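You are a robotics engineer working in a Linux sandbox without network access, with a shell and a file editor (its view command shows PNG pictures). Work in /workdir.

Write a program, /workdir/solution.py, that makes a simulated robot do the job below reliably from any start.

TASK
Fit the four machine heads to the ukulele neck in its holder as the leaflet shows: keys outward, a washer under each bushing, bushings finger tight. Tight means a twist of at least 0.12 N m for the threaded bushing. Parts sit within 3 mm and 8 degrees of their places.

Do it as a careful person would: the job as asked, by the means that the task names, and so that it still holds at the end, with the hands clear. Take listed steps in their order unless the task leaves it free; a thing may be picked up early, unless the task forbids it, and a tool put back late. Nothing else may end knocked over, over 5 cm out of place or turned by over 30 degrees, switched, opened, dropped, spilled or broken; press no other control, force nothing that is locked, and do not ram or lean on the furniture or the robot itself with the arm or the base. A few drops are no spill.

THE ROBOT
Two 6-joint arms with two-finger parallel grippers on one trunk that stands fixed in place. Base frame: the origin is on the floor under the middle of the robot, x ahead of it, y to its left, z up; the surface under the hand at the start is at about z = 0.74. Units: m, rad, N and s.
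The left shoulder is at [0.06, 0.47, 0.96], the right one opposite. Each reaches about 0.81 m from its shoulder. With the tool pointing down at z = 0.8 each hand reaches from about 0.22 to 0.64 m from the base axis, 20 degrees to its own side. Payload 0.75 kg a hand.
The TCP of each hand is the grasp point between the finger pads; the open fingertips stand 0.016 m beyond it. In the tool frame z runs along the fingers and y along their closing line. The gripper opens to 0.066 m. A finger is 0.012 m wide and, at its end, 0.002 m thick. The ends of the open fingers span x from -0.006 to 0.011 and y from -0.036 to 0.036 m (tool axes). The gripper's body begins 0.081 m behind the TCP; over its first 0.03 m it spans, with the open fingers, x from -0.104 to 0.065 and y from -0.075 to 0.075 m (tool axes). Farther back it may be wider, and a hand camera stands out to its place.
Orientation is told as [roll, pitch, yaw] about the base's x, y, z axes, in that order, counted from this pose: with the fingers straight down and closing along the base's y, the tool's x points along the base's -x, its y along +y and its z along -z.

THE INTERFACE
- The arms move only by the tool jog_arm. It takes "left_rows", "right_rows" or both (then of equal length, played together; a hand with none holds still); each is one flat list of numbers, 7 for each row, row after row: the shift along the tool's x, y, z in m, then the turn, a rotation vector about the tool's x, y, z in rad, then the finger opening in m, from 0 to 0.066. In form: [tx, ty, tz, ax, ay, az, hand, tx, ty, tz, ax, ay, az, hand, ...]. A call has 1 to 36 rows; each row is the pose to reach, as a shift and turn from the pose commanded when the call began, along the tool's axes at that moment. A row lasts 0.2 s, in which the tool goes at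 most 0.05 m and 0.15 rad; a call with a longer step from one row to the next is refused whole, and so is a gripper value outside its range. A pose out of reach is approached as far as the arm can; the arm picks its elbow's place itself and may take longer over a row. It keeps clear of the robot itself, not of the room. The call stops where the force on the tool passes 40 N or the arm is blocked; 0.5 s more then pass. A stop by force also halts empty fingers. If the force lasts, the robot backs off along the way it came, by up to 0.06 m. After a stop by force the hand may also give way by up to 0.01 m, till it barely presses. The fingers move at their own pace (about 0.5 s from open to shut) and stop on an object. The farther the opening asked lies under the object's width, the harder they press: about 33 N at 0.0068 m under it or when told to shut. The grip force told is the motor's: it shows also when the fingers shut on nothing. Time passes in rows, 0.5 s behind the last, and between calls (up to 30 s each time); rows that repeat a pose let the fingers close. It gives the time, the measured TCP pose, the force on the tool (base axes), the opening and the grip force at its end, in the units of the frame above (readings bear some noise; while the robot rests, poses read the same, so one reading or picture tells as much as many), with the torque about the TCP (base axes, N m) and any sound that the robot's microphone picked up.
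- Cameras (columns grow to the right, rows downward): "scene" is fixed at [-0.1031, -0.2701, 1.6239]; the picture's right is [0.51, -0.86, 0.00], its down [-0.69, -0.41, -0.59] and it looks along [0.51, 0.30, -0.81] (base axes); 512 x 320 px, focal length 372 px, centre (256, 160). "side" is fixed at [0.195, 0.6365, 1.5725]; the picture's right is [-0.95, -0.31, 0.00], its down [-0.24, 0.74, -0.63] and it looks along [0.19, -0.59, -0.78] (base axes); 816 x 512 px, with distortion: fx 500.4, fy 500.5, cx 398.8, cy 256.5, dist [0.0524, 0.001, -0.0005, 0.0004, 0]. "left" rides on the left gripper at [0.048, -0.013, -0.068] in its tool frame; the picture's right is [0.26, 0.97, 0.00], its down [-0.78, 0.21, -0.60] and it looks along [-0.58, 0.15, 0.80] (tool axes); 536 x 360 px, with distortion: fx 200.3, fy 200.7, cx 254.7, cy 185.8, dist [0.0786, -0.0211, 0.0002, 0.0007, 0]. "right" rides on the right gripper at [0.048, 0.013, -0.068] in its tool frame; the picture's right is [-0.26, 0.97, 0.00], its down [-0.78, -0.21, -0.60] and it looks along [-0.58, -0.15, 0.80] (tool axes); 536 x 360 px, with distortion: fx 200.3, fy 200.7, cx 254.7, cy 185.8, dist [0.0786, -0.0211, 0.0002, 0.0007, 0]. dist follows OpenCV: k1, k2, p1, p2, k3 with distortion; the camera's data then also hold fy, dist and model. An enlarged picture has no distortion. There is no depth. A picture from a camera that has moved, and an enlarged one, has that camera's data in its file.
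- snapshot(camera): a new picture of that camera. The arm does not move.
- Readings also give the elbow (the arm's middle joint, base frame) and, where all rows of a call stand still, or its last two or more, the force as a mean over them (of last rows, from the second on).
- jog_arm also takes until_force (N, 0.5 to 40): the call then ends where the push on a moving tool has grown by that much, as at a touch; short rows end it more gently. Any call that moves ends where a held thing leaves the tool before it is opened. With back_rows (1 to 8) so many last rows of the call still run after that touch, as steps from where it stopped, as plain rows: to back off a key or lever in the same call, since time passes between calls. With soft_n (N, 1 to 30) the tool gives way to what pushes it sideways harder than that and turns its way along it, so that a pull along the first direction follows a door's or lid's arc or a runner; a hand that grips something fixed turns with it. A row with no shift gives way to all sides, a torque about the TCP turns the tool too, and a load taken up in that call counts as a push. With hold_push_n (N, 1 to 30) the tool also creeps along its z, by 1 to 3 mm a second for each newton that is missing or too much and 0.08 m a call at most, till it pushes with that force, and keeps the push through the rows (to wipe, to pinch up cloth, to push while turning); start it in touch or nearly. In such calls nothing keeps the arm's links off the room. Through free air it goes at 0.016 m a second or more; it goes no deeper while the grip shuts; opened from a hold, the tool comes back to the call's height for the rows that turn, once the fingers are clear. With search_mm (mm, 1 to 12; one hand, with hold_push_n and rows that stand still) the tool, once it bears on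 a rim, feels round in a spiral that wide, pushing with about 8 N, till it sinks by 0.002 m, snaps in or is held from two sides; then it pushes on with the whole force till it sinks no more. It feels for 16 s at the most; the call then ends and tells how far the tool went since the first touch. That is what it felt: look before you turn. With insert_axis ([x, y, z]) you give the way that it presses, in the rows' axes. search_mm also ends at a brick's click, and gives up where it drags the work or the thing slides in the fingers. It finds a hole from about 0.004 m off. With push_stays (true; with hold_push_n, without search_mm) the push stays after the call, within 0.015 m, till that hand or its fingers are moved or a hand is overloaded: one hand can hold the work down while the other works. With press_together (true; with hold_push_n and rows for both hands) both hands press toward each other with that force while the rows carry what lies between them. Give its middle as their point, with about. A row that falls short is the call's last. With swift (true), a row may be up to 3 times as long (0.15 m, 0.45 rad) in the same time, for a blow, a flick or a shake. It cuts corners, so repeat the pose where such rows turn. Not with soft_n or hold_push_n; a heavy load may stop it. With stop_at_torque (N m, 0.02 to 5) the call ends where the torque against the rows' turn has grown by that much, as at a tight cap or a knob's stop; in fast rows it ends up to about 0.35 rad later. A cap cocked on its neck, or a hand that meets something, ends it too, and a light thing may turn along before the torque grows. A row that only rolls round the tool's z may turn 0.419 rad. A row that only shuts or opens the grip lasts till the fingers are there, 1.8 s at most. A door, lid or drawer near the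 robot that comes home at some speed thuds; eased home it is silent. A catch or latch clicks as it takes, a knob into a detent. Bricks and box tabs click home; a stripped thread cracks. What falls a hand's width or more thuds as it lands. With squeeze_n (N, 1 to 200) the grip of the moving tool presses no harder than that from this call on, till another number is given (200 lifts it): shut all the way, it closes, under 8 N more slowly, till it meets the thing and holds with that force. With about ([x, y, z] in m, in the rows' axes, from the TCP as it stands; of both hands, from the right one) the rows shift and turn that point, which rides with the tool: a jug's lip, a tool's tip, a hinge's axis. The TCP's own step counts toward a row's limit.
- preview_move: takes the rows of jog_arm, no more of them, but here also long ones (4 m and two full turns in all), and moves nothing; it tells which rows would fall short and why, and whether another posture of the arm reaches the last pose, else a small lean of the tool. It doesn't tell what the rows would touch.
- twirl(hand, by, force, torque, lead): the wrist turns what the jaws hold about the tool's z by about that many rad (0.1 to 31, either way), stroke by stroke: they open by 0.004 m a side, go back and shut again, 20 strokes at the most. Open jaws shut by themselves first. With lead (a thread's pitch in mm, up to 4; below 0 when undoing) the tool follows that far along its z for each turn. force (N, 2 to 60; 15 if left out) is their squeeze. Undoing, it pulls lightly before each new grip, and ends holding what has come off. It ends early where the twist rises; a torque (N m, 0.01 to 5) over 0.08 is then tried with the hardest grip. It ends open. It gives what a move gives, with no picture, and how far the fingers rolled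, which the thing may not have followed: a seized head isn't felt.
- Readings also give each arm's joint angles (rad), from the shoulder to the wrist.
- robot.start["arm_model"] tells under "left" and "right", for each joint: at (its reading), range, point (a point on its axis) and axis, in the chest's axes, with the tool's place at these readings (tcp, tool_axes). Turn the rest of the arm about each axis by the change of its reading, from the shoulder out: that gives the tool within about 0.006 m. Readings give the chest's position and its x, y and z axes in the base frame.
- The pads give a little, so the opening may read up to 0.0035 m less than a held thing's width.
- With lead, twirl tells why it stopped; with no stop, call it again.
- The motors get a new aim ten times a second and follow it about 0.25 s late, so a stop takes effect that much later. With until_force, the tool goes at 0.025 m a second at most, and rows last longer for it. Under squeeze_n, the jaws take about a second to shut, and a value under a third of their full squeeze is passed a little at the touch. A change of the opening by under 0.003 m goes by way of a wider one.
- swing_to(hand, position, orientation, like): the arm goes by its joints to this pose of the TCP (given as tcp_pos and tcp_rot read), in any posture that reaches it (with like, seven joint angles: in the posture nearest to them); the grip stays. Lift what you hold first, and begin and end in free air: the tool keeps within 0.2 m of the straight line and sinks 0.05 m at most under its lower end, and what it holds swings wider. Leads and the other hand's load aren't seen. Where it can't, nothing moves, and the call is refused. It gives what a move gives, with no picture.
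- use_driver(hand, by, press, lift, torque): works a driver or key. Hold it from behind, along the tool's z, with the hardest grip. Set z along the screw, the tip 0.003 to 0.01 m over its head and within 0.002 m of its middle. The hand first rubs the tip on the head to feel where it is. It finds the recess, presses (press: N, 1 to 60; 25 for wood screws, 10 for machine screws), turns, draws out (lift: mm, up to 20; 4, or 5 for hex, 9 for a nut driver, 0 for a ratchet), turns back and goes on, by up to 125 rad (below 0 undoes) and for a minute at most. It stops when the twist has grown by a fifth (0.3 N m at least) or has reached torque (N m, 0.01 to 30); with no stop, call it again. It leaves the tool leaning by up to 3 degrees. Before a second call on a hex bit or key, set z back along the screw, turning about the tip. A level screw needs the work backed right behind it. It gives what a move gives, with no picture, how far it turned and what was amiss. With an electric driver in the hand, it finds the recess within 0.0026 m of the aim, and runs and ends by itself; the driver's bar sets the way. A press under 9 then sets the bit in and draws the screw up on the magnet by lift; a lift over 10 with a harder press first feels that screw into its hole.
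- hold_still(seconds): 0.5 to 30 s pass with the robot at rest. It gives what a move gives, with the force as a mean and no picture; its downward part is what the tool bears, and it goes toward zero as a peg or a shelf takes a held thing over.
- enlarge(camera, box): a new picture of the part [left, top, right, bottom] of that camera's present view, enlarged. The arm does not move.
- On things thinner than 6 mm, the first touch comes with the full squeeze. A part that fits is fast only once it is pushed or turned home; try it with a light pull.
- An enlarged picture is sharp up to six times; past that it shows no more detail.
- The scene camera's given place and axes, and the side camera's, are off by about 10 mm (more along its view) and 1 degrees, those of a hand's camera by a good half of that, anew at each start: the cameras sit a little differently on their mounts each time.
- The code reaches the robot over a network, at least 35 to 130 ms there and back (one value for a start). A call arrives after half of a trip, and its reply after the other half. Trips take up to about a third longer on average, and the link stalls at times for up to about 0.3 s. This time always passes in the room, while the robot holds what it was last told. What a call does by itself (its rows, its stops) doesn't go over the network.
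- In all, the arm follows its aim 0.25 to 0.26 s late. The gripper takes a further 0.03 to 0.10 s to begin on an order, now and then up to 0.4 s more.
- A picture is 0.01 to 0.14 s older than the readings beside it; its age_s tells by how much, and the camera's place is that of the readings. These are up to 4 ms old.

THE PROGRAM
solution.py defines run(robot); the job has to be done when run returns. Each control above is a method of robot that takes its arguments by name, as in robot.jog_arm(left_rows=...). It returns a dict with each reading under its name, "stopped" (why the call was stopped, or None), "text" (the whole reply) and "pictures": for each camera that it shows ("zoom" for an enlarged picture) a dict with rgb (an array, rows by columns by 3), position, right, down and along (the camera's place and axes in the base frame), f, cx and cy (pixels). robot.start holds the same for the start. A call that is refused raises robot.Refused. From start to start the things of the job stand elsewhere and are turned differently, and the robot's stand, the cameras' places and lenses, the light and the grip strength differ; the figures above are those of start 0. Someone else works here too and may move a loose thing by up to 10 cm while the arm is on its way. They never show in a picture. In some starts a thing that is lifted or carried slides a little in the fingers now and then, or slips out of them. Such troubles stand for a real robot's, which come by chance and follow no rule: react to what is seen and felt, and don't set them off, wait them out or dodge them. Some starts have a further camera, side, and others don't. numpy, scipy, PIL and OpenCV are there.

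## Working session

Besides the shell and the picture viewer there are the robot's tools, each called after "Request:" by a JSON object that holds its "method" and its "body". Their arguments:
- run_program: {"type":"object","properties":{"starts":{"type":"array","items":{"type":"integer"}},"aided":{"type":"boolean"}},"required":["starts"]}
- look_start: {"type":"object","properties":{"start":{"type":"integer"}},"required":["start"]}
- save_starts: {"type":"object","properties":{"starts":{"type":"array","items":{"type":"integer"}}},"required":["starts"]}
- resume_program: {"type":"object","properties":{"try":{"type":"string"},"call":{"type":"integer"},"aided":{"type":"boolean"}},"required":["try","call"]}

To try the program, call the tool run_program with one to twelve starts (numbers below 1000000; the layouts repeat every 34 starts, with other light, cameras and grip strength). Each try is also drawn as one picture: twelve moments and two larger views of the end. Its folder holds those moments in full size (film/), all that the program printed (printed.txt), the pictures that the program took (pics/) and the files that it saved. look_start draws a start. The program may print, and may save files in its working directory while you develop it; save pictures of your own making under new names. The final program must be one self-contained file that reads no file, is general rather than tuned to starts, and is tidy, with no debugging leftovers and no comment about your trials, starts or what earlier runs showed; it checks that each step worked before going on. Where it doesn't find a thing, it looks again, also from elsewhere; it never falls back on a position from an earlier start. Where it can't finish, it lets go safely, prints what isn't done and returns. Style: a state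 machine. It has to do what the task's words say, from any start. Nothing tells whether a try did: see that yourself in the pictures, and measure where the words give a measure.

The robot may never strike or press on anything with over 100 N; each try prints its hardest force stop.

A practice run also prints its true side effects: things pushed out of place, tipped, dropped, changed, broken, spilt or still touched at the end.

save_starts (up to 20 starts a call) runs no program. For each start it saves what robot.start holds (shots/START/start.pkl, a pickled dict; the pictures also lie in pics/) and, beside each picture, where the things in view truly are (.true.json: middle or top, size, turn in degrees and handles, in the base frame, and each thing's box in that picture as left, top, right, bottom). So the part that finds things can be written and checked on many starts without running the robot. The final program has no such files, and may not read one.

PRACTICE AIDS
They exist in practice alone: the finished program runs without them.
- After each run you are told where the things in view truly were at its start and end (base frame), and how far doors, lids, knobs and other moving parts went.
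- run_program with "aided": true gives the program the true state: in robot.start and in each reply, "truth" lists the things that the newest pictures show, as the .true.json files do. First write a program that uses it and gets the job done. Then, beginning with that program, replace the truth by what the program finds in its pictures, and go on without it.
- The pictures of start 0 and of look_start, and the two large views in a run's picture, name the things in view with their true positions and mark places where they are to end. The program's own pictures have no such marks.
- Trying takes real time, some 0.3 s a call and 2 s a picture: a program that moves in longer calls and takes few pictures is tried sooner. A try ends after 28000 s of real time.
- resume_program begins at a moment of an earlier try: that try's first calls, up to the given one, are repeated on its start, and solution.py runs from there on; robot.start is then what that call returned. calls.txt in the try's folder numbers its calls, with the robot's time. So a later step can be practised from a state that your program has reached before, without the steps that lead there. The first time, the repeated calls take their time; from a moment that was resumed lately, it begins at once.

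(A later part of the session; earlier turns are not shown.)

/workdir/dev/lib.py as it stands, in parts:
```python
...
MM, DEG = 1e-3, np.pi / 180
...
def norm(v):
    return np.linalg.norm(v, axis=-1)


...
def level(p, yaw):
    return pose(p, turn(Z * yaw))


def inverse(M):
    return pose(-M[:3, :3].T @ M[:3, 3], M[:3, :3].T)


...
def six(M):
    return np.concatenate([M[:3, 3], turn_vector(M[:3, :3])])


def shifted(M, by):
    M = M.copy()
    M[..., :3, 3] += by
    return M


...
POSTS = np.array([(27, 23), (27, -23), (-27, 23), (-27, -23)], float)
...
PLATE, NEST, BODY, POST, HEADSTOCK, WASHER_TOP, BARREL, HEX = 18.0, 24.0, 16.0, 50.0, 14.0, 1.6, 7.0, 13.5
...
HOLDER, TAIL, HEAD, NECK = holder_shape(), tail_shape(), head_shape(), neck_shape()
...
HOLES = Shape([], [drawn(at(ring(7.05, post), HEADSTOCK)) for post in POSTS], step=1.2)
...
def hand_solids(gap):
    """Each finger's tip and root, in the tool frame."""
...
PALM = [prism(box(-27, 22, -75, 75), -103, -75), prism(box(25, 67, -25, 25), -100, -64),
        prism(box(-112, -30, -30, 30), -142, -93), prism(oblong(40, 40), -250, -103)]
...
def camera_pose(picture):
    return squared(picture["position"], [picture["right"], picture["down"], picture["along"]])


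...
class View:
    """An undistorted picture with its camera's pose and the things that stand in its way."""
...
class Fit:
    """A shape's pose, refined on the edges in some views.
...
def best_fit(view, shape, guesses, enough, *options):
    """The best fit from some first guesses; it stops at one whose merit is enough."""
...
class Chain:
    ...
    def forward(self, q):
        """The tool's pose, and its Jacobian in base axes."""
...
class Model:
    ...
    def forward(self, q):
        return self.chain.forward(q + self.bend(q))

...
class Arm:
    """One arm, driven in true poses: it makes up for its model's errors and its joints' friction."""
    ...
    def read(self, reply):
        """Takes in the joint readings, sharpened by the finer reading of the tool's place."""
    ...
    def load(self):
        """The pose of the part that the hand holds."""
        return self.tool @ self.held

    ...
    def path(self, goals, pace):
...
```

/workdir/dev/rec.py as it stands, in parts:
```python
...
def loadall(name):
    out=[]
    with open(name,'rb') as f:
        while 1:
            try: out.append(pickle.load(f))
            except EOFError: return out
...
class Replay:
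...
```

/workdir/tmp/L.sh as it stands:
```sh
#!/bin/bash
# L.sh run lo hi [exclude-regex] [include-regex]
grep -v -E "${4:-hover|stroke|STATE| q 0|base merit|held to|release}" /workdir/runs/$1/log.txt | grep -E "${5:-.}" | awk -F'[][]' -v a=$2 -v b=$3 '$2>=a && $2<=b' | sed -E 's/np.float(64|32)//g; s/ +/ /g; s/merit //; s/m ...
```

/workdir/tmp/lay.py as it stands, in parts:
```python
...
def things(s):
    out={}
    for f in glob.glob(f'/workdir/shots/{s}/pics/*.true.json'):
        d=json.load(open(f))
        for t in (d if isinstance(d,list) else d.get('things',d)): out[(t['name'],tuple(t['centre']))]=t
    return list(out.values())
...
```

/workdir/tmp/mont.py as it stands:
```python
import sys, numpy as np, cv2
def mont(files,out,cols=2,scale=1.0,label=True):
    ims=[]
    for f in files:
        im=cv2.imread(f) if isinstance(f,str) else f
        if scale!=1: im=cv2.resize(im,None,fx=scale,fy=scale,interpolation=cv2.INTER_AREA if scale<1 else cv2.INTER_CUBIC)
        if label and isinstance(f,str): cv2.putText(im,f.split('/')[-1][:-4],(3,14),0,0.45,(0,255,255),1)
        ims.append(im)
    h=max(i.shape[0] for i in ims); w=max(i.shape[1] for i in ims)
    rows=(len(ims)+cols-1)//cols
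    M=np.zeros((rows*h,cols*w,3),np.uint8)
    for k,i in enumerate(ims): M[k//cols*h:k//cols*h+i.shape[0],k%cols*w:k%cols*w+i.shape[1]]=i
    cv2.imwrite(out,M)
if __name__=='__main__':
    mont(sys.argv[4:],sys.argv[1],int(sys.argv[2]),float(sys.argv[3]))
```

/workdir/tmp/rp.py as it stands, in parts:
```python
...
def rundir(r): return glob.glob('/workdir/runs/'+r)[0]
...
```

```bash
cd /workdir && cat tmp/lay.py; python3 - <<'EOF'
import sys; sys.path.insert(0,'/workdir/tmp')
from lay import things
import pickle, numpy as np
H,L=pickle.load(open('/workdir/tmp/holders2.pkl','rb'))
for s in range(20):
    T=things(s)
    print(s, np.round(H[s][:2,3],3), [int(t['tilt']) for t in T if t['name']=='threaded bushing'], 'minx %.3f'%(min(t['centre'][0] for t in T if t['name'] in('threaded bushing','machine head'))-H[s][0,3]),'miny %.3f'%(min(t['centre'][1] for t in T if t['name'] in('threaded bushing','machine head'))-H[s][1,3]))
EOF
grep -c "" runs/03[67]_*/log.txt >/dev/null; for r in runs/03[5-7]_*; do echo $r picks $(grep -c '\] gap' $r/log.txt) corner $(grep -c 'gap 0.018' $r/log.txt) slips $(grep -c 'stopped: ' $r/log.txt) downs $(grep -c '\] down' $r/log.txt); done
```

```text
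import json,glob,numpy as np,cv2
def things(s):
    out={}
    for f in glob.glob(f'/workdir/shots/{s}/pics/*.true.json'):
        d=json.load(open(f))
        for t in (d if isinstance(d,list) else d.get('things',d)): out[(t['name'],tuple(t['centre']))]=t
    return list(out.values())
if __name__=='__main__':
    ims=[]
    for s in range(20):
        im=np.full((400,300,3),255,np.uint8); P=lambda x,y:(int((0.5-y)*400),int((0.8-x)*400))
        im=np.full((270,380,3),255,np.uint8)
        for t in things(s):
            c=np.array(t['centre'][:2]); y=np.radians(t['yaw']); R=np.array([[np.cos(y),-np.sin(y)],[np.sin(y),np.cos(y)]])
            q=[P(*(c+R@(np.array(t['size'][:2])*k/2))) for k in ((1,1),(1,-1),(-1,-1),(-1,1))]
            col={'machine head':(255,0,0),'threaded bushing':(0,0,255)}.get(t['name'],(0,120,0))
            cv2.polylines(im,[np.array(q)],True,col,1)
            if t['tilt']>5: cv2.putText(im,str(t['tilt']),P(*c),0,.4,(0,0,0))
        for y in (0.47,-0.47): cv2.circle(im,P(0.06,y),int(0.58*400),(200,200,200),1)
        cv2.putText(im,str(s),(5,15),0,.5,(0,0,0)); cv2.rectangle(im,(0,0),(379,269),(0,0,0)); ims.append(im)
    cv2.imwrite('/workdir/tmp/lay.png',np.vstack([np.hstack(ims[i:i+4]) for i in range(0,20,4)]))
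0 [0.454 0.019] [0, 0, 0, 0] minx -0.246 miny -0.252
1 [0.507 0.077] [0, 0, 0, 0] minx -0.269 miny -0.332
2 [0.45  0.019] [0, 0, 0, 0] minx -0.203 miny -0.334
3 [0.457 0.062] [90, 0, 0, 0] minx -0.247 miny -0.290
4 [0.451 0.071] [0, 180, 0, 0] minx -0.249 miny -0.201
5 [0.555 0.025] [0, 0, 0, 0] minx -0.257 miny -0.298
6 [0.456 0.018] [0, 0, 0, 0] minx -0.100 miny -0.297
7 [0.457 0.12 ] [0, 0, 0, 0] minx -0.153 miny -0.259
8 [0.503 0.072] [0, 0, 0, 0] minx -0.080 miny -0.292
9 [0.507 0.077] [0, 0, 0, 0] minx -0.241 miny -0.273
10 [0.456 0.019] [0, 0, 0, 0] minx -0.247 miny -0.254
11 [0.456 0.019] [0, 0, 0, 0] minx -0.105 miny -0.286
12 [0.499 0.13 ] [0, 0, 0, 0] minx -0.239 miny -0.335
13 [0.463 0.017] [0, 0, 0, 0] minx -0.249 miny -0.283
14 [0.456 0.019] [0, 0, 0, 0] minx -0.209 miny -0.311
15 [0.51  0.064] [0, 0, 0, 180] minx -0.087 miny -0.317
16 [ 0.508 -0.023] [0, 0, 0, 0] minx -0.255 miny -0.311
17 [0.507 0.07 ] [0, 0, 0, 0] minx -0.237 miny -0.306
18 [0.507 0.127] [0, 0, 0, 0] minx -0.246 miny -0.321
19 [0.504 0.067] [0, 0, 0, 0] minx -0.098 miny -0.290
runs/035_start103 picks 19 corner 0 slips 0 downs 6
runs/035_start104 picks 14 corner 0 slips 0 downs 1
runs/035_start106 picks 18 corner 4 slips 0 downs 4
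runs/035_start107 picks 11 corner 1 slips 0 downs 1
runs/036_start102 picks 14 corner 0 slips 0 downs 0
runs/036_start109 picks 18 corner 0 slips 1 downs 4
runs/036_start110 picks 19 corner 0 slips 0 downs 6
runs/036_start111 picks 19 corner 0 slips 0 downs 6
runs/036_start112 picks 13 corner 0 slips 0 downs 0
runs/036_start114 picks 17 corner 0 slips 0 downs 4
runs/036_start117 picks 12 corner 0 slips 0 downs 3
runs/036_start118 picks 15 corner 0 slips 0 downs 2
runs/036_start119 picks 20 corner 0 slips 0 downs 7
runs/036_start120 picks 18 corner 0 slips 0 downs 5
runs/036_start121 picks 19 corner 1 slips 0 downs 6
runs/036_start141 picks 19 corner 0 slips 0 downs 5
runs/037_start136 picks 13 corner 0 slips 0 downs 0
runs/037_start139 picks 15 corner 1 slips 1 downs 1
runs/037_start143 picks 17 corner 0 slips 0 downs 4
runs/037_start147 picks 14 corner 0 slips 2 downs 0
runs/037_start151 picks 16 corner 1 slips 1 downs 3
runs/037_start155 picks 9 corner 0 slips 1 downs 3
```

```bash
cd /workdir && W=200 tmp/L.sh 037_start147 222 345 'hover|STATE|base merit|fitted|tile|candidate (machine|wash|bush)|examine (machine|washer m|bush)' | head -50; echo; W=200 tmp/L.sh 037_start147 1000 1030 'hover|STATE|base merit|post merit' | head -20; ls runs/037_start147 | grep -E 'v2[3-9].*(examine|inhand)' | head -40 | tr '\n' ' '
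```

```text
[227] gap 0.0456 [0.67 0.32 -0.46] mm [-0.71 -0.19 0.07] deg
[229] inhand neck 0.83 0.0456 [-0.19 -0.03 0.88] mm [-0.13 -0.23 0.04] deg
[229] PLAN neck left post 0 cost 0.5 held to [454.2 18.86 774.71] lean 0
[230] stopped: stopped in row 8 (left hand): the held thing left the tool; the commanded pose is now the measured one
[230] SETBACK stopped in row 8 (left hand): the held thing left the tool; the commanded pose is now the measured one
[243] examine washer board 0.82 len 1241 lean 0 [260.99 -221.99 749.4] [0.65 -0.12 -0.66] mm [0.19 -0.09 -0.03] deg 
[243] candidate neck 0.89 lean 0
[244] examine neck 0.95 len 734 lean 0 [256.23 135.31 753.37] [0.51 -0.28 -0.62] mm [0.04 -0.19 -0.08] deg 
[258] candidate neck 0.86 lean 0
[259] examine neck 0.92 len 721 lean 0 [255.6 135.48 753.44] [0.34 0.07 -0.73] mm [-0.05 -0.11 0.02] deg 
[270] SETBACK the neck wasn't found
[281] examine washer board 0.82 len 1241 lean 0 [261.58 -221.93 749.26] [0.84 -0.31 -0.61] mm [0.16 -0.09 0.] deg 
[281] candidate neck 0.91 lean 0
[282] examine neck 0.95 len 744 lean 0 [256.62 135.49 753.52] [0.87 -0.43 -0.63] mm [0.02 -0.25 -0.03] deg 
[296] candidate neck 0.85 lean 0
[297] examine neck 0.91 len 789 lean 0 [255.79 135.85 753.5] [0.18 0.2 -0.75] mm [-0.02 -0.1 0.04] deg 
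[300] candidate neck 0.81 lean 0
[301] examine neck 0.93 len 2420 lean 1 [257.03 137.37 752.64] [-0.66 -0.25 -0.3] mm [-0.3 0.28 0.16] deg 

[1001] stroke gap 16.3 torque 0.0 [-0.46 0.75 -0.51] 
[1002] stroke gap 16.3 torque 0.05 [-0.2 1.1 -0.46] 
[1010] stroke gap 16.1 torque 0.1 [0.4 -0.83 2.55] 
[1011] stopped: stopped in row 7 (left hand): the held thing left the tool; the commanded pose is now the measured one
[1011] SETBACK stopped in row 7 (left hand): the held thing left the tool; the commanded pose is now the measured one
[1017] fitted bushing 0 0.71 [-0.06 0.07 0.16] lean 0.5 yaw 0.3
[1019] fitted washer 1 0.88 [0.98 0.76 0.28] lean 0.4 yaw 0.2
[1021] fitted bushing 2 0.80 [-0.11 0.01 0.22] lean 0.3 yaw 15.8
[1023] fitted washer 3 0.72 [1.38 -0.24 0.24] lean 0.1 yaw 1.4
[1023] SPANNER 2 left tilt 14.999999999999998 yaw 310.0 cost 0.3
[1027] fitted bushing 2 0.85 [-0.07 0.03 0.28] lean 0.6 yaw 0.1
[1030] stroke gap 17.8 torque 0.21 [0.49 -0.45 0.53] 
v243_examine.jpg v244_examine.jpg v259_examine.jpg v281_examine.jpg v282_examine.jpg v297_examine.jpg 
```

```bash
cd /workdir/runs/037_start147; W=200 /workdir/tmp/L.sh 037_start147 300 420 'hover|STATE|base merit|fitted|tile|candidate (machine|wash|bush)|examine (machine|washer m|bush)' | head -24; sed -n '/^\[1002\]/,/^\[1011\]/p' log.txt | cut -c1-100; python3 /workdir/tmp/mont.py /workdir/tmp/m.png 3 1.0 v229_inhand.jpg v244_examine.jpg v301_examine.jpg
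```

```text
[300] candidate neck 0.81 lean 0
[301] examine neck 0.93 len 2420 lean 1 [257.03 137.37 752.64] [-0.66 -0.25 -0.3] mm [-0.3 0.28 0.16] deg 
[356] STOCK [('washer board', [261, -223, 749], 0, 0.82), ('neck', [257, 138, 753], 1, 0.93), ('bushing', [413, -94, 747], 0, 0.88), ('bushing', [349, -226, 748], 0, 0.78), ('washer', [236, -244, 759]
[356] PLAN neck left post 0 cost 3.1 from [256.52 138.05 753.1] lean 1 tilt 10 to [454.2 18.86 774.71] lean 0
[360] examine neck 0.91 len 1312 lean 0 [256.52 138.05 753.1] [0.67 0.43 0.25] mm [0.36 0.03 0.05] deg 
[360] SETBACK the neck doesn't lie as it seemed to
[361] PLAN neck left post 0 cost 3.2 from [256.63 137.35 753.42] lean 0 tilt 15 to [454.2 18.86 774.71] lean 0
[364] examine neck 0.91 len 1284 lean 0 [256.63 137.35 753.42] [-0.06 0.18 0.59] mm [0.16 -0.06 0.] deg 
[367] gap 0.0454 [0.47 -0.31 -0.25] mm [-0.43 -0.72 0.15] deg
[369] inhand neck 0.77 0.0454 [-0.15 -0.01 0.6] mm [0.13 -0.29 -0.] deg
[369] PLAN neck left post 0 cost 0.9 held to [454.2 18.86 774.71] lean 0
[372] inhand neck 0.84 0.0454 [0.09 -0.05 0.2] mm [0.04 -0.09 -0.02] deg
[375] neck 0.67 holder 0.54 off [-0.24 -2.14 41.77] mm [0.26 1.05 -0.28] deg from guess [0.64 -1.37 -1.75] mm [0.14 1.05 0.] deg
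[378] neck 0.67 holder 0.65 off [0.42 0.82 39.9] mm [0.4 0.08 0.29] deg from guess [0.23 0.58 1.35] mm [0.49 0.21 0.] deg
[382] neck 0.66 holder 0.61 off [-0.91 -0.09 36.55] mm [0.06 -0.7 -0.08] deg from guess [-1.19 -0.09 -1.36] mm [-0.07 -0.85 -0.14] deg
[384] neck 0.65 holder 0.59 off [-1.53 1.21 27.08] mm [-0.12 -0.72 0.23] deg from guess [0.3 0.38 -0.35] mm [-0.07 -0.53 0.11] deg
[396] neck 0.59 holder 0.58 off [0.63 0.85 13.36] mm [-1.08 0.35 0.29] deg from guess [0.29 0.12 1.97] mm [-0.79 0.66 0.21] deg
[398] neck 0.58 holder 0.61 off [0.29 -0.82 10.3] mm [-0.27 -0.31 -0.02] deg from guess [0.01 -0.26 0.15] mm [0.16 -0.15 -0.12] deg
[406] neck 0.63 holder 0.59 off [-0.49 -0.16 -0.33] mm [0. 0.78 0.23] deg from guess [0.13 0.28 -1.43] mm [0.29 0.9 0.28] deg
[409] neck 0.64 holder 0.59 off [-0.4 -0.07 -0.36] mm [-0. 0.81 0.26] deg from guess [-0.4 -0.07 -0.36] mm [-0. 0.81 0.26] deg
[409] PLAN washer right post 0 cost 2.1 from [236.45 -199.24 758.43] lean 0 tilt 20 to [477.13 -8.2 788.71] lean 0
[1002]   stroke gap 16.3 torque 0.05 [-0.2   1.1  -0.46] 
[1003]   hover [-0.03  1.77  0.73]
[1004]   hover [0.48 0.21 1.14]
[1005]   hover [ 0.97 -0.76  2.36]
[1006]   hover [-0.16  0.3  -3.26]
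[1007]   hover [-0.21 -0.18 -1.96]
[1008]   hover [-1.28  0.85 -2.16]
[1010]   stroke gap 16.1 torque 0.1 [ 0.4  -0.83  2.55] 
[1011] stopped: stopped in row 7 (left hand): the held thing left the tool; the commanded pose is no
```

View /workdir/tmp/m.png

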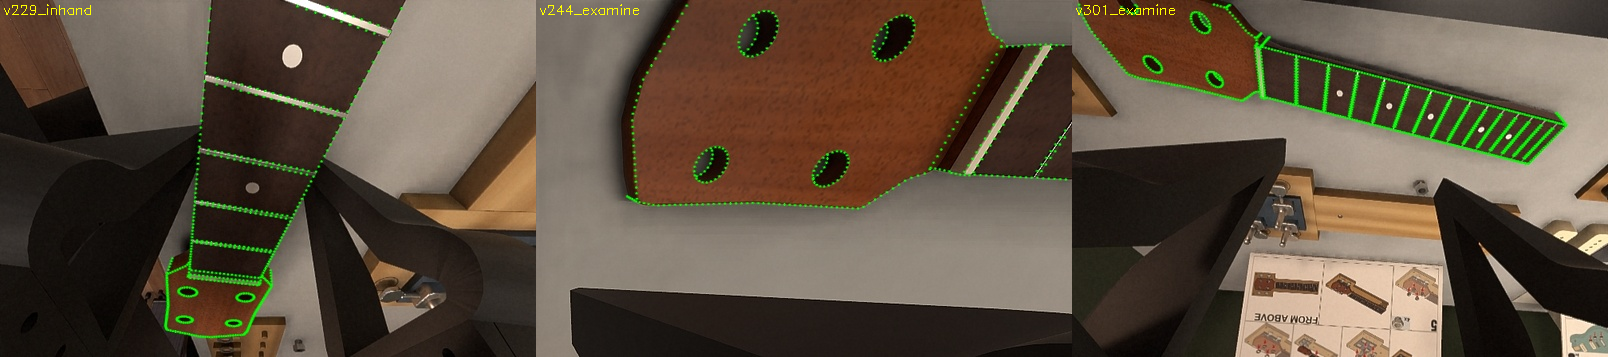

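```bash
cd /workdir && ls -t tmp/*.py | head -12; cat $(grep -l HOLES tmp/*.py | grep -v e11 | head -1)
```

```text
tmp/q.py
tmp/e11.py
tmp/bd.py
tmp/nk3.py
tmp/nk2.py
tmp/nk.py
tmp/g2.py
tmp/e1.py
tmp/g1.py
tmp/d17.py
tmp/e4.py
tmp/b6.py
exec(open('/workdir/tmp/rp.py').read())
V=pickle.load(open('/workdir/tmp/necks.pkl','rb'))
HOLES=Shape([], [drawn(at(ring(7.05,post),HEADSTOCK)) for post in POSTS], step=1.2)
rng=np.random.default_rng(0)
def A(view,g): return Fit([view],NECK,g,[3*MM]*3+[1*DEG]*3,[6,5,4,3,2,1.5,1,.7,.7])
def B(view,g): return best_fit(view,NECK,[shifted(g,Z*h*MM) for h in (0,4,8,12,-4)],.99,[2*MM]*3+[.7*DEG]*3,[3,2,1.5,1,.7,.7])
def C(view,g):
    h=best_fit(view,HOLES,[shifted(g,Z*h*MM) for h in (0,7,14)],.8,[3*MM]*3+[.5*DEG]*3,[5,4,3,2,1.5,1,.7])
    f=Fit([view],NECK,h.pose,[2*MM]*3+[1*DEG]*3,[2,1.5,1,.7,.7]); f.h=h.merit; return f
R=[]
for run,n,pic,cam,wg,wt,g,t,guess,H in V:
    view=View(pic,cam,[(hand_solids(wg),wt),(hand_solids(g)+PALM,t)])
    row=[]
    for G in (guess,guess@nudge(np.r_[rng.normal(size=3)*[1.5,1.5,3]*MM-[0,0,.002],rng.normal(size=3)*.6*DEG])):
        row+=[m(view,G) for m in (A,B,C)]
    best=max(row,key=lambda f:f.merit); d=[norm((f.pose-best.pose)[:3,3])*1000 for f in row]; R.append(d)
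    if max(d[2],d[5])>1 or '141' in run or n==328: print(run[-3:],n,'best %.2f'%best.merit,' '.join('%.2f/%.1f'%(f.merit,x) for f,x in zip(row,d)),'holes %.2f %.2f'%(row[2].h,row[5].h))
R=np.array(R); print((R>1).mean(0).round(2),np.median(R,0).round(2))
```

```bash
cd /workdir && cat tmp/nk.py tmp/nk3.py; cat dev/rec.py | head -70
```

```text
exec(open('/workdir/tmp/rp.py').read())
import glob
V=[]
for d in sorted(glob.glob('/workdir/runs/03[56]*')):
    lines=[l for l in open(d+'/log.txt') if '] neck ' in l]
    if not lines: continue
    P=Past(os.path.basename(d)); J=P.J
    for l in lines:
        n=int(l[1:l.index(']')]); v=[float(x) for x in re.findall(r'-?\d+\.\d*',l[l.index('off'):])]
        f=lambda v:nudge(np.r_[np.array(v[:3])*MM,np.array(v[3:6])*DEG])
        guess=J.seat(NECKS,0)@f(v[:6])@inverse(f(v[6:]))
        view=P.view(n); arm=J.arms[1-J.arms.index(P.arm)]
        view.blockers.append((hand_solids(arm.gap)+PALM,arm.tool))
        V.append((os.path.basename(d),n,dict(rgb=view.rgb,f=view.f,cx=view.centre[0]+.5,cy=view.centre[1]+.5),view.camera,P.arm.gap,P.arm.tool,arm.gap,arm.tool,guess,J.holder))
    del P
pickle.dump(V,open('/workdir/tmp/necks.pkl','wb')); print(len(V))
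exec(open('/workdir/tmp/rp.py').read())
V=pickle.load(open('/workdir/tmp/necks.pkl','rb'))
HOLES=Shape([], [drawn(at(ring(7.05,post),HEADSTOCK)) for post in POSTS], step=1.2)
rng=np.random.default_rng(0)
def A(view,g): return Fit([view],NECK,g,[3*MM]*3+[1*DEG]*3,[6,5,4,3,2,1.5,1,.7,.7])
def B(view,g): return best_fit(view,NECK,[shifted(g,Z*h*MM) for h in (0,4,8,12,-4)],.99,[2*MM]*3+[.7*DEG]*3,[3,2,1.5,1,.7,.7])
def C(view,g):
    h=best_fit(view,HOLES,[shifted(g,Z*h*MM) for h in (0,7,14)],.8,[3*MM]*3+[.5*DEG]*3,[5,4,3,2,1.5,1,.7])
    f=Fit([view],NECK,h.pose,[2*MM]*3+[1*DEG]*3,[2,1.5,1,.7,.7]); f.h=h.merit; return f
def B(view,g,r=[2,1.5,1,.7,.7]):
    S=(Fit([view],HOLES,shifted(g,Z*h*MM),[3*MM]*3+[.5*DEG]*3,[5,4,3,2,1.5,1]).pose for h in (0,7,14,-5))
    return best_fit(view,NECK,[g,*S],1,[2*MM]*3+[1*DEG]*3,r)
def C(view,g):
    f=B(view,g,[3,2,2,1.5,1,.7,.7]); f.h=0; return f
R=[]
for run,n,pic,cam,wg,wt,g,t,guess,H in V:
    view=View(pic,cam,[(hand_solids(wg),wt),(hand_solids(g)+PALM,t)])
    row=[]
    for G in (guess,guess@nudge(np.r_[rng.normal(size=3)*[1.5,1.5,3]*MM-[0,0,.002],rng.normal(size=3)*.6*DEG])):
        row+=[m(view,G) for m in (A,B,C)]
    best=max(row,key=lambda f:f.merit); d=[norm((f.pose-best.pose)[:3,3])*1000 for f in row]; R.append(d)
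    if max(d[1],d[2],d[4],d[5])>.8: print(run[-3:],n,'best %.2f'%best.merit,' '.join('%.2f/%.1f'%(f.merit,x) for f,x in zip(row,d)),'holes %.2f %.2f'%(row[2].h,row[5].h))
R=np.array(R); print((R>1).mean(0).round(2),np.median(R,0).round(2))
import pickle, time, traceback, sys
np.set_printoptions(suppress=True,linewidth=200,precision=2)
cv2.setNumThreads(1)
_log=None; _rec=None
def log(*a):
    print(f'[{_rec.n if _rec else 0}]',*a,file=_log or sys.stdout,flush=True)
def keep(name,data):
    with open(name+'.pkl','ab') as f: pickle.dump(data,f)
def loadall(name):
    out=[]
    with open(name,'rb') as f:
        while 1:
            try: out.append(pickle.load(f))
            except EOFError: return out
def _pack(r):
    r=dict(r); r['pictures']={k:{**p,'rgb':cv2.imencode('.png',np.ascontiguousarray(p['rgb']),[16,1])[1]} for k,p in r.get('pictures',{}).items()}; return r
def unpack(r):
    r=dict(r); r['pictures']={k:{**p,'rgb':cv2.imdecode(p['rgb'],1)} for k,p in r.get('pictures',{}).items()}; return r
class Recorder:
    def __init__(s,robot):
        s.robot=robot; s.start=robot.start; s.Refused=robot.Refused; s.n=0; s.time=0; s.last=robot.start; keep('rec',('start',{},_pack(robot.start)))
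    def __getattr__(s,name):
        def call(**kw):
            try: r=getattr(s.robot,name)(**kw)
            except s.Refused as e:
                log('REFUSED',name,e); keep('rec',(name,kw,None)); raise
            s.n+=1; keep('rec',(name,kw,_pack(r))); s.last=r; s.time=r.get('time',s.time)
            for w in re.findall(r'[^.\n]*(?:thud|crack|click|heard|sound)[^.\n]*',r.get('text','')): log('SOUND',w)
            if r.get('stopped'): log('stopped:',r['stopped'])
            return r
        return call
class Replay:
    class Refused(Exception): pass
    class End(BaseException): pass
    def __init__(s,path,end=10**9):
        global _rec
        s.L=loadall(path+'/rec.pkl'); s.start=unpack(s.L[0][2]); s.n=0; s.k=0; s.time=0; s.end=end; _rec=s
    def __getattr__(s,name):
        def call(**kw):
            s.k+=1
            if s.k>=len(s.L) or s.n>=s.end: raise s.End()
            n,k,r=s.L[s.k]
            if n!=name: print('diverged',n,name); raise s.End()
            if r is None: raise s.Refused()
            s.n+=1; s.last=r; return unpack(r)
        return call
def recorded(f):
    def go(robot):
        global _log,_rec
        _log=open('log.txt','w'); _rec=Recorder(robot); t=time.time()
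        try: f(_rec)
        except Exception as e: print('EXC',repr(e)); traceback.print_exc(file=_log)
        log('end; real',round(time.time()-t),'cpu',round(time.process_time()))
    return go
def fmt(M): return '%s mm %s deg'%(np.round(M[:3,3]*1000,2),np.round(turn_vector(M[:3,:3])/DEG,2))
def snap(name,v,*pairs):
    im=v.rgb[...,::-1].copy()
    for (shape,M),col in zip(pairs,itertools.cycle(((0,255,0),(0,0,255),(255,200,0),(255,0,255)))):
        P=carry(M,shape.points[shape.seen(carry(inverse(M),v.camera[:3,3]))]); P=P[v.shows(P)]
        for u in v.pixels(P): cv2.circle(im,(int(u[0]*16),int(u[1]*16)),10,col,-1,cv2.LINE_AA,4)
    cv2.imwrite('v%03d_%s.jpg'%(_rec.n,name),im)
def shot(arm,tag,pts=None,**more):
    v=arm.look(pts); keep('views',dict(tag=tag,side=arm.side,pic=dict(rgb=cv2.imencode('.png',v.rgb)[1],f=v.f,cx=v.centre[0]+.5,cy=v.centre[1]+.5),camera=v.camera,tool=arm.tool,gap=arm.gap,q=arm.q,n=_rec.n,**more)); return v
```

```bash
cd /workdir && sed -i 's/03\[56\]/03[567]/' tmp/nk.py && timeout 570 python3 tmp/nk.py
```

```text
187
```

```bash
cd /workdir && cat > tmp/nk4.py <<'EOF'
exec(open('/workdir/tmp/rp.py').read())
import sys
V=pickle.load(open('/workdir/tmp/necks.pkl','rb'))
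runs=sorted({v[0] for v in V})[int(sys.argv[1])::2]
def neckfit(view,g,extra=()):
    S=[Fit([view],HOLES,shifted(g,Z*h*MM),[3*MM]*3+[.5*DEG]*3,[5,4,3,2,1.5,1]).pose for h in (0,7,14,-5)]
    return best_fit(view,NECK,[g,*S,*extra],1,[2*MM]*3+[1*DEG]*3,[2,1.5,1,.7,.7])
out=[]
for run,n,pic,cam,wg,wt,g,t,guess,H in V:
    if run not in runs: continue
    view=View(pic,cam,[(hand_solids(wg),wt),(hand_solids(g)+PALM,t)])
    a=neckfit(view,guess)
    b=max([a]+[Fit([view],NECK,shifted(guess,np.array(s)*MM),[2*MM]*3+[1*DEG]*3,[2,1.5,1,.7,.7]) for s in itertools.product((-2.5,0,2.5),(-2.5,0,2.5),(-2,2))],key=lambda f:f.merit)
    heads=[(HEAD.solids,H@level((*p*MM,PLATE*MM),np.sign(p[1])*np.pi/2)) for p in POSTS]
    view.blockers+=[(NECK.solids,b.pose)]+heads
    h0=Fit([view],HOLDER,H,[1.5*MM]*3+[.3*DEG]*3,[3,2,1.5,1,.7,.7])
    h1=max([h0]+[Fit([view],HOLDER,shifted(H,np.array(s)*MM),[1.5*MM]*3+[.3*DEG]*3,[2,1.5,1,.7,.7]) for s in itertools.product((-1.5,1.5),(-1.5,1.5),(-1.5,1.5))],key=lambda f:f.merit)
    out.append((run,n,a.merit,a.pose,b.merit,b.pose,h0.merit,h0.pose,h1.merit,h1.pose,H,cam))
pickle.dump(out,open('/workdir/tmp/nk4_%s.pkl'%sys.argv[1],'wb'))
EOF
(timeout 560 python3 tmp/nk4.py 0 & timeout 560 python3 tmp/nk4.py 1; wait); python3 - <<'EOF'
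import pickle,numpy as np
np.set_printoptions(suppress=True,precision=1,linewidth=200)
O=sum((pickle.load(open('/workdir/tmp/nk4_%d.pkl'%k,'rb')) for k in (0,1)),[])
for run in sorted({o[0] for o in O}):
    R=[o for o in O if o[0]==run]; H=R[0][10]
    d=lambda M:(M-H)[:3,3]*1000
    h0=np.array([d(o[7]) for o in R]); h1=np.array([d(o[9]) for o in R]); k=np.argmax([o[8] for o in R]); k0=np.argmax([o[6] for o in R])
    last=R[-1]
    print(run[-3:],len(R),'h0 dev max %.1f h1 dev max %.1f'%(np.linalg.norm(h0-h1[k],axis=1).max(),np.linalg.norm(h1-h1[k],axis=1).max()),'best0',h0[k0],'best1',h1[k],'m %.2f..%.2f'%(min(o[6] for o in R),R[k][8]),'| neck a-b max %.1f'%max(np.linalg.norm((o[3]-o[5])[:3,3])*1000 for o in R),'last a %.2f'%last[2],d(last[3])-[0,0,34]-h1[k],'b %.2f'%last[4],d(last[5])-[0,0,34]-h1[k])
EOF
```

```text
103 8 h0 dev max 1.5 h1 dev max 1.4 best0 [-0.5  0.1  0.9] best1 [-0.5  0.1  0.9] m 0.60..0.74 | neck a-b max 1.3 last a 0.54 [ 0.7 -0.4 -0.8] b 0.54 [ 0.7 -0.4 -0.8]
104 8 h0 dev max 1.2 h1 dev max 1.3 best0 [0.1 0.1 1.4] best1 [0.1 0.1 1.4] m 0.69..0.76 | neck a-b max 0.7 last a 0.49 [ 0.1  0.9 -1.1] b 0.49 [ 0.1  0.8 -1. ]
106 8 h0 dev max 0.6 h1 dev max 0.6 best0 [ 0.1 -0.2 -0.4] best1 [ 0.1 -0.2 -0.4] m 0.66..0.74 | neck a-b max 0.3 last a 0.59 [-0.5 -0.4  0.9] b 0.60 [-0.5 -0.4  0.8]
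102 8 h0 dev max 0.3 h1 dev max 0.3 best0 [-0.2 -0.   0.2] best1 [-0.2 -0.   0.2] m 0.62..0.69 | neck a-b max 0.2 last a 0.50 [-0.6  0.1  0.8] b 0.50 [-0.6  0.1  0.8]
109 8 h0 dev max 1.2 h1 dev max 1.4 best0 [ 0.4  0.1 -0.2] best1 [ 0.4  0.1 -0.2] m 0.59..0.72 | neck a-b max 0.6 last a 0.52 [-0.8  0.1  0.7] b 0.55 [-0.6  0.5  0.3]
110 8 h0 dev max 1.6 h1 dev max 0.6 best0 [-0.3  0.3  0.8] best1 [-0.3 -0.   0.9] m 0.67..0.73 | neck a-b max 1.0 last a 0.57 [ 0.9  0.4 -1.3] b 0.57 [ 0.9  0.4 -1.3]
111 8 h0 dev max 1.2 h1 dev max 1.2 best0 [-0.2 -0.1  0.8] best1 [-0.1 -0.1  0.6] m 0.64..0.74 | neck a-b max 1.7 last a 0.59 [-0.2  0.6 -0.9] b 0.59 [-0.2  0.6 -0.9]
112 8 h0 dev max 2.0 h1 dev max 1.6 best0 [ 0.1 -0.1  0.2] best1 [ 0.1 -1.5  1.4] m 0.57..0.65 | neck a-b max 0.2 last a 0.52 [-0.3  1.8 -1.2] b 0.52 [-0.3  1.8 -1.3]
114 8 h0 dev max 1.4 h1 dev max 0.3 best0 [-0.5 -0.2  0.7] best1 [-0.5 -0.2  0.7] m 0.62..0.74 | neck a-b max 0.3 last a 0.53 [-0.5  0.4 -0.7] b 0.53 [-0.5  0.3 -0.6]
117 8 h0 dev max 1.2 h1 dev max 1.2 best0 [ 0.2  0.1 -0.4] best1 [-0.2  0.   0.5] m 0.61..0.68 | neck a-b max 0.5 last a 0.48 [-0.1  0.4 -0. ] b 0.48 [-0.1  0.4 -0. ]
118 8 h0 dev max 0.4 h1 dev max 0.4 best0 [-0.1 -0.3  0.3] best1 [-0.1 -0.3  0.3] m 0.57..0.62 | neck a-b max 0.1 last a 0.43 [ 0.6  0.3 -0.5] b 0.43 [ 0.6  0.2 -0.5]
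119 8 h0 dev max 1.8 h1 dev max 2.3 best0 [-0.2 -0.1 -0.3] best1 [-0.7 -1.5  0.8] m 0.57..0.67 | neck a-b max 1.8 last a 0.45 [ 0.1  1.4 -0.3] b 0.47 [ 0.1  1.5 -0.4]
120 8 h0 dev max 2.2 h1 dev max 1.8 best0 [ 0.6 -0.5  1.8] best1 [ 0.6 -0.5  1.8] m 0.59..0.71 | neck a-b max 1.6 last a 0.50 [-0.5 -0.2 -0.8] b 0.51 [-0.5 -0.2 -0.8]
121 13 h0 dev max 1.4 h1 dev max 1.5 best0 [ 0.2  0.1 -0.3] best1 [ 0.  -0.1  1. ] m 0.56..0.64 | neck a-b max 1.4 last a 0.56 [-0.3 -0.  -0.7] b 0.56 [-0.3 -0.  -0.7]
141 20 h0 dev max 1.4 h1 dev max 1.1 best0 [0.3 0.6 0.7] best1 [0.3 0.6 0.7] m 0.59..0.70 | neck a-b max 0.5 last a 0.50 [ 0.5  0.1 -0.7] b 0.50 [ 0.5  0.1 -0.7]
136 8 h0 dev max 1.6 h1 dev max 1.6 best0 [ 0.3 -0.2  0.1] best1 [ 0.1 -1.6  0.8] m 0.50..0.63 | neck a-b max 0.2 last a 0.50 [ 0.4  2.  -2.7] b 0.50 [ 0.4  2.  -2.7]
139 8 h0 dev max 0.4 h1 dev max 0.4 best0 [ 0.6 -0.  -0. ] best1 [ 0.6 -0.   0. ] m 0.60..0.71 | neck a-b max 1.8 last a 0.46 [-1.2  0.7  0.1] b 0.46 [-1.2  0.7  0.1]
143 8 h0 dev max 1.7 h1 dev max 1.9 best0 [0.2 0.1 1.4] best1 [0.2 0.1 1.4] m 0.61..0.69 | neck a-b max 1.7 last a 0.52 [-0.5  0.5 -0.4] b 0.52 [ 0.3  1.5 -1.6]
147 8 h0 dev max 1.8 h1 dev max 2.3 best0 [-0.6 -0.6  0.3] best1 [-0.3 -1.6  1.3] m 0.56..0.66 | neck a-b max 0.3 last a 0.65 [ 0.4  1.9 -1.5] b 0.65 [ 0.4  1.9 -1.5]
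151 10 h0 dev max 1.6 h1 dev max 1.6 best0 [-0.3 -0.1  0.8] best1 [-0.3 -0.1  0.8] m 0.60..0.70 | neck a-b max 1.1 last a 0.57 [-0.   1.  -0.9] b 0.57 [-0.   1.  -0.9]
155 8 h0 dev max 0.9 h1 dev max 1.6 best0 [ 0.3 -0.2 -0.2] best1 [ 0.3 -0.2 -0.2] m 0.56..0.65 | neck a-b max 0.2 last a 0.54 [ 0.2 -0.3  0.1] b 0.55 [ 0.2 -0.3  0.2]
```

```bash
cd /workdir && cat > tmp/q.py <<'EOF'
exec(open('/workdir/tmp/rp.py').read())
L=[None]+[c for c in loadall(rundir('037_start155')+'/rec.pkl')[1:] if c[2] is not None]
print(L[338][2].keys()); print(L[338][2]['text'][:600])
last=None
for n in range(296,343):
    name,kw,r=L[n]
    p=r.get('right_tcp_pos'); 
    if name=='enlarge': print(n,'cam',kw['camera'],np.round(r['pictures']['zoom']['position'],4).tolist())
    elif p!=last: print(n,[k for k in kw],p,r['right_tcp_rot'],r['right_joint angles'],r['right_force'],'L',r['left_tcp_pos'],r['left_force']); last=p
EOF
python3 tmp/q.py
```

```text
dict_keys(['stopped', 'text', '2.31 times; it has an f, cx and cy of its own', 'pictures'])
2.31 times; it has an f, cx and cy of its own
296 ['left_rows'] [0.2985, -0.4498, 1.0014] [0.01, -0.031, 0.22] [0.072, -0.396, 0.0, 2.164, 0.016, 1.344, -0.152] [0.6, -0.3, -0.9] L [0.5044, 0.2243, 0.8404] [-6.9, 2.8, 0.4]
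297 cam left [0.4919, 0.2722, 0.9077]
298 ['right_rows'] [0.2985, -0.4499, 1.0014] [0.01, -0.031, 0.22] [0.072, -0.396, 0.0, 2.164, 0.016, 1.344, -0.152] [0.5, -0.2, -1.7] L [0.5044, 0.2242, 0.8402] [-6.3, 3.3, 0.3]
299 ['right_rows'] [0.4469, 0.0239, 0.942] [-0.028, -0.34, 0.904] [0.916, 0.827, 0.0, 0.709, -0.033, 1.267, 0.021] [-8.8, -12.6, -2.0] L [0.5045, 0.2238, 0.8399] [-4.8, 2.4, -1.0]
300 cam right [0.3919, -0.0198, 0.9895]
301 ['left_rows'] [0.4469, 0.024, 0.9419] [-0.028, -0.34, 0.904] [0.916, 0.827, 0.0, 0.709, -0.033, 1.267, 0.021] [-7.0, -9.9, -0.1] L [0.5058, 0.2257, 0.8355] [13.9, -7.6, -6.8]
303 ['left_rows'] [0.4469, 0.024, 0.9418] [-0.028, -0.34, 0.904] [0.916, 0.827, 0.0, 0.707, -0.033, 1.267, 0.021] [-5.8, -8.2, -1.1] L [0.5053, 0.226, 0.8358] [-4.1, 2.0, -4.8]
304 ['left_rows'] [0.4469, 0.0241, 0.9418] [-0.028, -0.34, 0.904] [0.916, 0.827, 0.0, 0.707, -0.033, 1.267, 0.021] [-6.1, -8.0, -1.6] L [0.5056, 0.2263, 0.836] [-2.9, 1.8, -4.9]
305 cam right [0.3919, -0.0196, 0.9893]
306 ['left_rows'] [0.4468, 0.0241, 0.9417] [-0.028, -0.34, 0.904] [0.916, 0.827, 0.0, 0.707, -0.033, 1.267, 0.021] [-5.5, -7.0, -0.8] L [0.5068, 0.2254, 0.8355] [-10.4, 5.7, -1.5]
307 ['left_rows'] [0.4468, 0.0242, 0.9416] [-0.028, -0.34, 0.904] [0.916, 0.829, 0.0, 0.707, -0.033, 1.267, 0.021] [-5.2, -7.6, -1.1] L [0.5056, 0.2248, 0.8325] [-3.7, 2.5, -6.0]
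308 ['left_rows'] [0.4469, 0.0242, 0.9413] [-0.028, -0.34, 0.904] [0.916, 0.829, 0.0, 0.707, -0.033, 1.267, 0.021] [-4.7, -5.5, -0.5] L [0.5072, 0.2251, 0.8326] [6.1, -2.7, -4.4]
309 ['left_rows'] [0.4468, 0.0242, 0.9413] [-0.028, -0.34, 0.904] [0.916, 0.829, 0.0, 0.707, -0.033, 1.269, 0.021] [-5.1, -6.6, 0.2] L [0.5069, 0.225, 0.8327] [8.9, -4.4, -4.8]
310 ['left_rows'] [0.4468, 0.0242, 0.9412] [-0.028, -0.34, 0.904] [0.916, 0.829, 0.0, 0.707, -0.033, 1.269, 0.021] [-3.8, -5.9, -1.1] L [0.5069, 0.225, 0.8327] [7.4, -3.1, -4.9]
311 ['left_rows'] [0.4468, 0.0243, 0.9411] [-0.028, -0.34, 0.904] [0.916, 0.829, 0.0, 0.707, -0.033, 1.269, 0.021] [-4.2, -5.6, -0.5] L [0.5053, 0.2262, 0.833] [-4.0, 1.8, -5.2]
312 ['left_rows'] [0.4468, 0.0243, 0.941] [-0.028, -0.339, 0.904] [0.916, 0.829, 0.0, 0.705, -0.033, 1.269, 0.021] [-4.5, -5.9, -0.6] L [0.5062, 0.2271, 0.834] [9.3, -5.3, -4.3]
314 ['left_rows'] [0.4467, 0.0243, 0.9409] [-0.028, -0.339, 0.904] [0.916, 0.829, 0.0, 0.705, -0.033, 1.269, 0.021] [-3.6, -5.1, -0.5] L [0.5064, 0.2269, 0.8341] [8.3, -3.9, -5.1]
315 ['left_rows'] [0.4467, 0.0243, 0.9408] [-0.028, -0.339, 0.904] [0.916, 0.829, 0.0, 0.705, -0.033, 1.269, 0.021] [-3.8, -5.0, -0.7] L [0.5064, 0.2269, 0.8342] [7.1, -4.2, -4.7]
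316 ['left_rows'] [0.4467, 0.0244, 0.9408] [-0.028, -0.339, 0.904] [0.918, 0.831, 0.0, 0.705, -0.033, 1.269, 0.021] [-3.7, -5.0, -0.5] L [0.5051, 0.2249, 0.8343] [7.2, -3.8, -4.4]
317 ['left_rows'] [0.4467, 0.0243, 0.9407] [-0.028, -0.339, 0.904] [0.918, 0.831, 0.0, 0.705, -0.033, 1.269, 0.021] [-2.9, -4.6, 0.2] L [0.5059, 0.2253, 0.834] [-4.2, 2.1, -4.8]
318 cam right [0.3918, -0.0196, 0.9884]
319 ['left_rows'] [0.4466, 0.0243, 0.9405] [-0.028, -0.339, 0.904] [0.918, 0.831, 0.0, 0.705, -0.033, 1.269, 0.021] [-3.8, -3.8, -0.6] L [0.5067, 0.2243, 0.8237] [0.7, -0.4, 1.6]
320 cam right [0.3918, -0.0196, 0.9883]
321 ['left_rows'] [0.4466, 0.0244, 0.9404] [-0.028, -0.339, 0.906] [0.918, 0.831, 0.0, 0.705, -0.033, 1.269, 0.021] [-2.9, -3.8, -0.3] L [0.5064, 0.2248, 0.8077] [1.4, -0.1, 1.2]
322 ['left_rows'] [0.4465, 0.0244, 0.9403] [-0.028, -0.339, 0.906] [0.918, 0.831, 0.0, 0.705, -0.033, 1.269, 0.021] [-3.2, -4.0, -0.1] L [0.5052, 0.2255, 0.8069] [-6.9, 3.6, -4.5]
323 cam right [0.3917, -0.0195, 0.988]
324 ['left_rows'] [0.4466, 0.0245, 0.9401] [-0.028, -0.339, 0.906] [0.918, 0.831, 0.0, 0.705, -0.033, 1.269, 0.021] [-2.5, -3.2, -0.8] L [0.5055, 0.2257, 0.8071] [9.8, -5.7, -5.9]
325 cam right [0.3917, -0.0195, 0.9879]
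326 ['left_rows'] [0.4466, 0.0245, 0.94] [-0.028, -0.337, 0.906] [0.918, 0.831, 0.0, 0.705, -0.033, 1.269, 0.021] [-1.9, -3.1, 0.8] L [0.5053, 0.226, 0.8065] [-8.1, 4.3, -4.3]
327 ['left_rows'] [0.4466, 0.0245, 0.9399] [-0.028, -0.337, 0.906] [0.918, 0.831, 0.0, 0.705, -0.033, 1.269, 0.021] [-2.2, -2.7, 0.8] L [0.5056, 0.2265, 0.8062] [0.3, 0.6, -3.3]
328 ['left_rows'] [0.4465, 0.0246, 0.9399] [-0.028, -0.337, 0.906] [0.918, 0.831, 0.0, 0.705, -0.033, 1.269, 0.021] [-1.1, -3.0, 0.3] L [0.5064, 0.2251, 0.8065] [0.6, -0.6, -2.7]
329 ['left_rows'] [0.4465, 0.0246, 0.9398] [-0.028, -0.337, 0.906] [0.918, 0.833, 0.0, 0.705, -0.033, 1.269, 0.021] [-1.8, -3.0, 0.4] L [0.5072, 0.2248, 0.8062] [-8.0, 4.3, -3.8]
330 ['left_rows'] [0.4465, 0.0246, 0.9397] [-0.028, -0.337, 0.906] [0.918, 0.833, 0.0, 0.705, -0.033, 1.269, 0.021] [-1.5, -2.1, -0.4] L [0.5067, 0.225, 0.8035] [-2.3, 1.0, -3.1]
331 ['left_rows'] [0.4465, 0.0246, 0.9396] [-0.028, -0.337, 0.906] [0.918, 0.833, 0.0, 0.705, -0.033, 1.269, 0.021] [-2.3, -2.4, -0.2] L [0.5068, 0.2247, 0.8038] [-2.1, 1.8, -3.8]
332 ['left_rows'] [0.4464, 0.0246, 0.9396] [-0.028, -0.337, 0.906] [0.918, 0.833, 0.0, 0.705, -0.033, 1.269, 0.021] [-1.6, -2.2, 0.5] L [0.5069, 0.2247, 0.8038] [-0.3, -0.5, -4.5]
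333 ['left_rows'] [0.4462, 0.0245, 0.9395] [-0.028, -0.337, 0.906] [0.918, 0.833, 0.0, 0.705, -0.033, 1.269, 0.021] [-1.9, -1.8, 0.2] L [0.5069, 0.2247, 0.8039] [6.2, -3.1, -3.8]
335 ['left_rows'] [0.4462, 0.0245, 0.9394] [-0.028, -0.337, 0.906] [0.918, 0.833, 0.0, 0.705, -0.033, 1.269, 0.021] [-1.8, -3.0, 0.1] L [0.5051, 0.226, 0.8043] [-4.3, 2.6, -4.7]
336 ['left_rows'] [0.4462, 0.0245, 0.9393] [-0.028, -0.337, 0.906] [0.918, 0.833, 0.0, 0.705, -0.035, 1.269, 0.021] [-1.0, -1.9, 0.4] L [0.5061, 0.2252, 0.8045] [7.3, -4.6, -5.6]
337 ['left_rows'] [0.4461, 0.0246, 0.9392] [-0.028, -0.337, 0.906] [0.918, 0.833, 0.0, 0.705, -0.035, 1.269, 0.021] [-1.4, -2.5, 0.4] L [0.5057, 0.2251, 0.7969] [-5.8, 3.2, 1.3]
338 cam right [0.3914, -0.0189, 0.9872]
339 ['left_rows'] [0.4461, 0.0246, 0.9391] [-0.028, -0.337, 0.906] [0.918, 0.833, 0.0, 0.705, -0.035, 1.269, 0.021] [-1.3, -1.6, 0.2] L [0.5068, 0.2248, 0.7973] [-11.2, 5.2, 2.1]
340 ['left_rows'] [0.4461, 0.0246, 0.939] [-0.028, -0.335, 0.906] [0.918, 0.833, 0.0, 0.705, -0.035, 1.269, 0.021] [-0.3, -2.4, 0.4] L [0.5078, 0.2243, 0.8234] [1.8, -1.7, -7.3]
341 cam right [0.3914, -0.0189, 0.9871]
342 ['left_rows'] [0.4463, 0.0247, 0.9389] [-0.028, -0.335, 0.906] [0.918, 0.833, 0.0, 0.705, -0.035, 1.269, 0.021] [-1.0, -1.6, 0.7] L [0.5074, 0.2246, 0.8592] [1.7, -0.6, -6.9]
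```

```bash
cd /workdir && cat > tmp/q.py <<'EOF'
exec(open('/workdir/tmp/rp.py').read())
for run in ('037_start155','037_start136','037_start147'):
    R=Replay(rundir(run)); arms={s:Arm(R,s) for s in ('left','right')}; D=[]; fresh={}
    for name,kw,r in R.L[1:]:
        if r is None: continue
        if name=='enlarge':
            a=arms[kw['camera']]; p=r['pictures']['zoom']
            d=six(inverse(a.chain.forward(a.q)[0])@camera_pose(p)@inverse(a.mount)); D.append([*d[:3]*1000,*d[3:]*1000,fresh.get(a.side,0)]); fresh[a.side]=0
        else:
            s='left' if 'left_rows' in kw else 'right'; arms[s].read(r); fresh={s:1}
    D=np.array(D); F=D[D[:,6]>0]; S=D[D[:,6]==0]
    print(run,p['position'],p['right'],len(F),len(S)); print(' fresh mean',F[:,:6].mean(0),'sd',F[:,:6].std(0),'max mm %.2f'%norm(F[:,:3]).max()); print(' stale |mm| quantiles',np.quantile(norm(S[:,:3]),[.5,.75,.9,.97,1]))
EOF
python3 tmp/q.py
```

```text
037_start155 [0.44 0.14 0.94] [ 0.64  0.76 -0.1 ] 66 48
 fresh mean [-0.06  0.35 -0.04  1.37  0.11  0.06] sd [1.03 0.66 0.38 1.42 1.28 0.64] max mm 2.75
 stale |mm| quantiles [0.68 1.12 1.9  2.86 3.35]
037_start136 [0.38 0.08 0.92] [ 0.55  0.83 -0.08] 128 118
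 fresh mean [ 0.53  0.22 -0.17 -0.99 -0.15  0.01] sd [0.78 1.15 0.25 1.44 1.8  1.08] max mm 3.30
 stale |mm| quantiles [0.94 1.42 1.59 1.7  2.01]
037_start147 [0.38 0.08 0.92] [ 0.56  0.83 -0.06] 150 152
 fresh mean [ 0.13 -0.67  0.1  -0.36 -0.17  0.02] sd [0.98 0.83 0.36 1.04 0.82 0.61] max mm 3.91
 stale |mm| quantiles [0.83 1.35 1.68 2.09 2.83]
```

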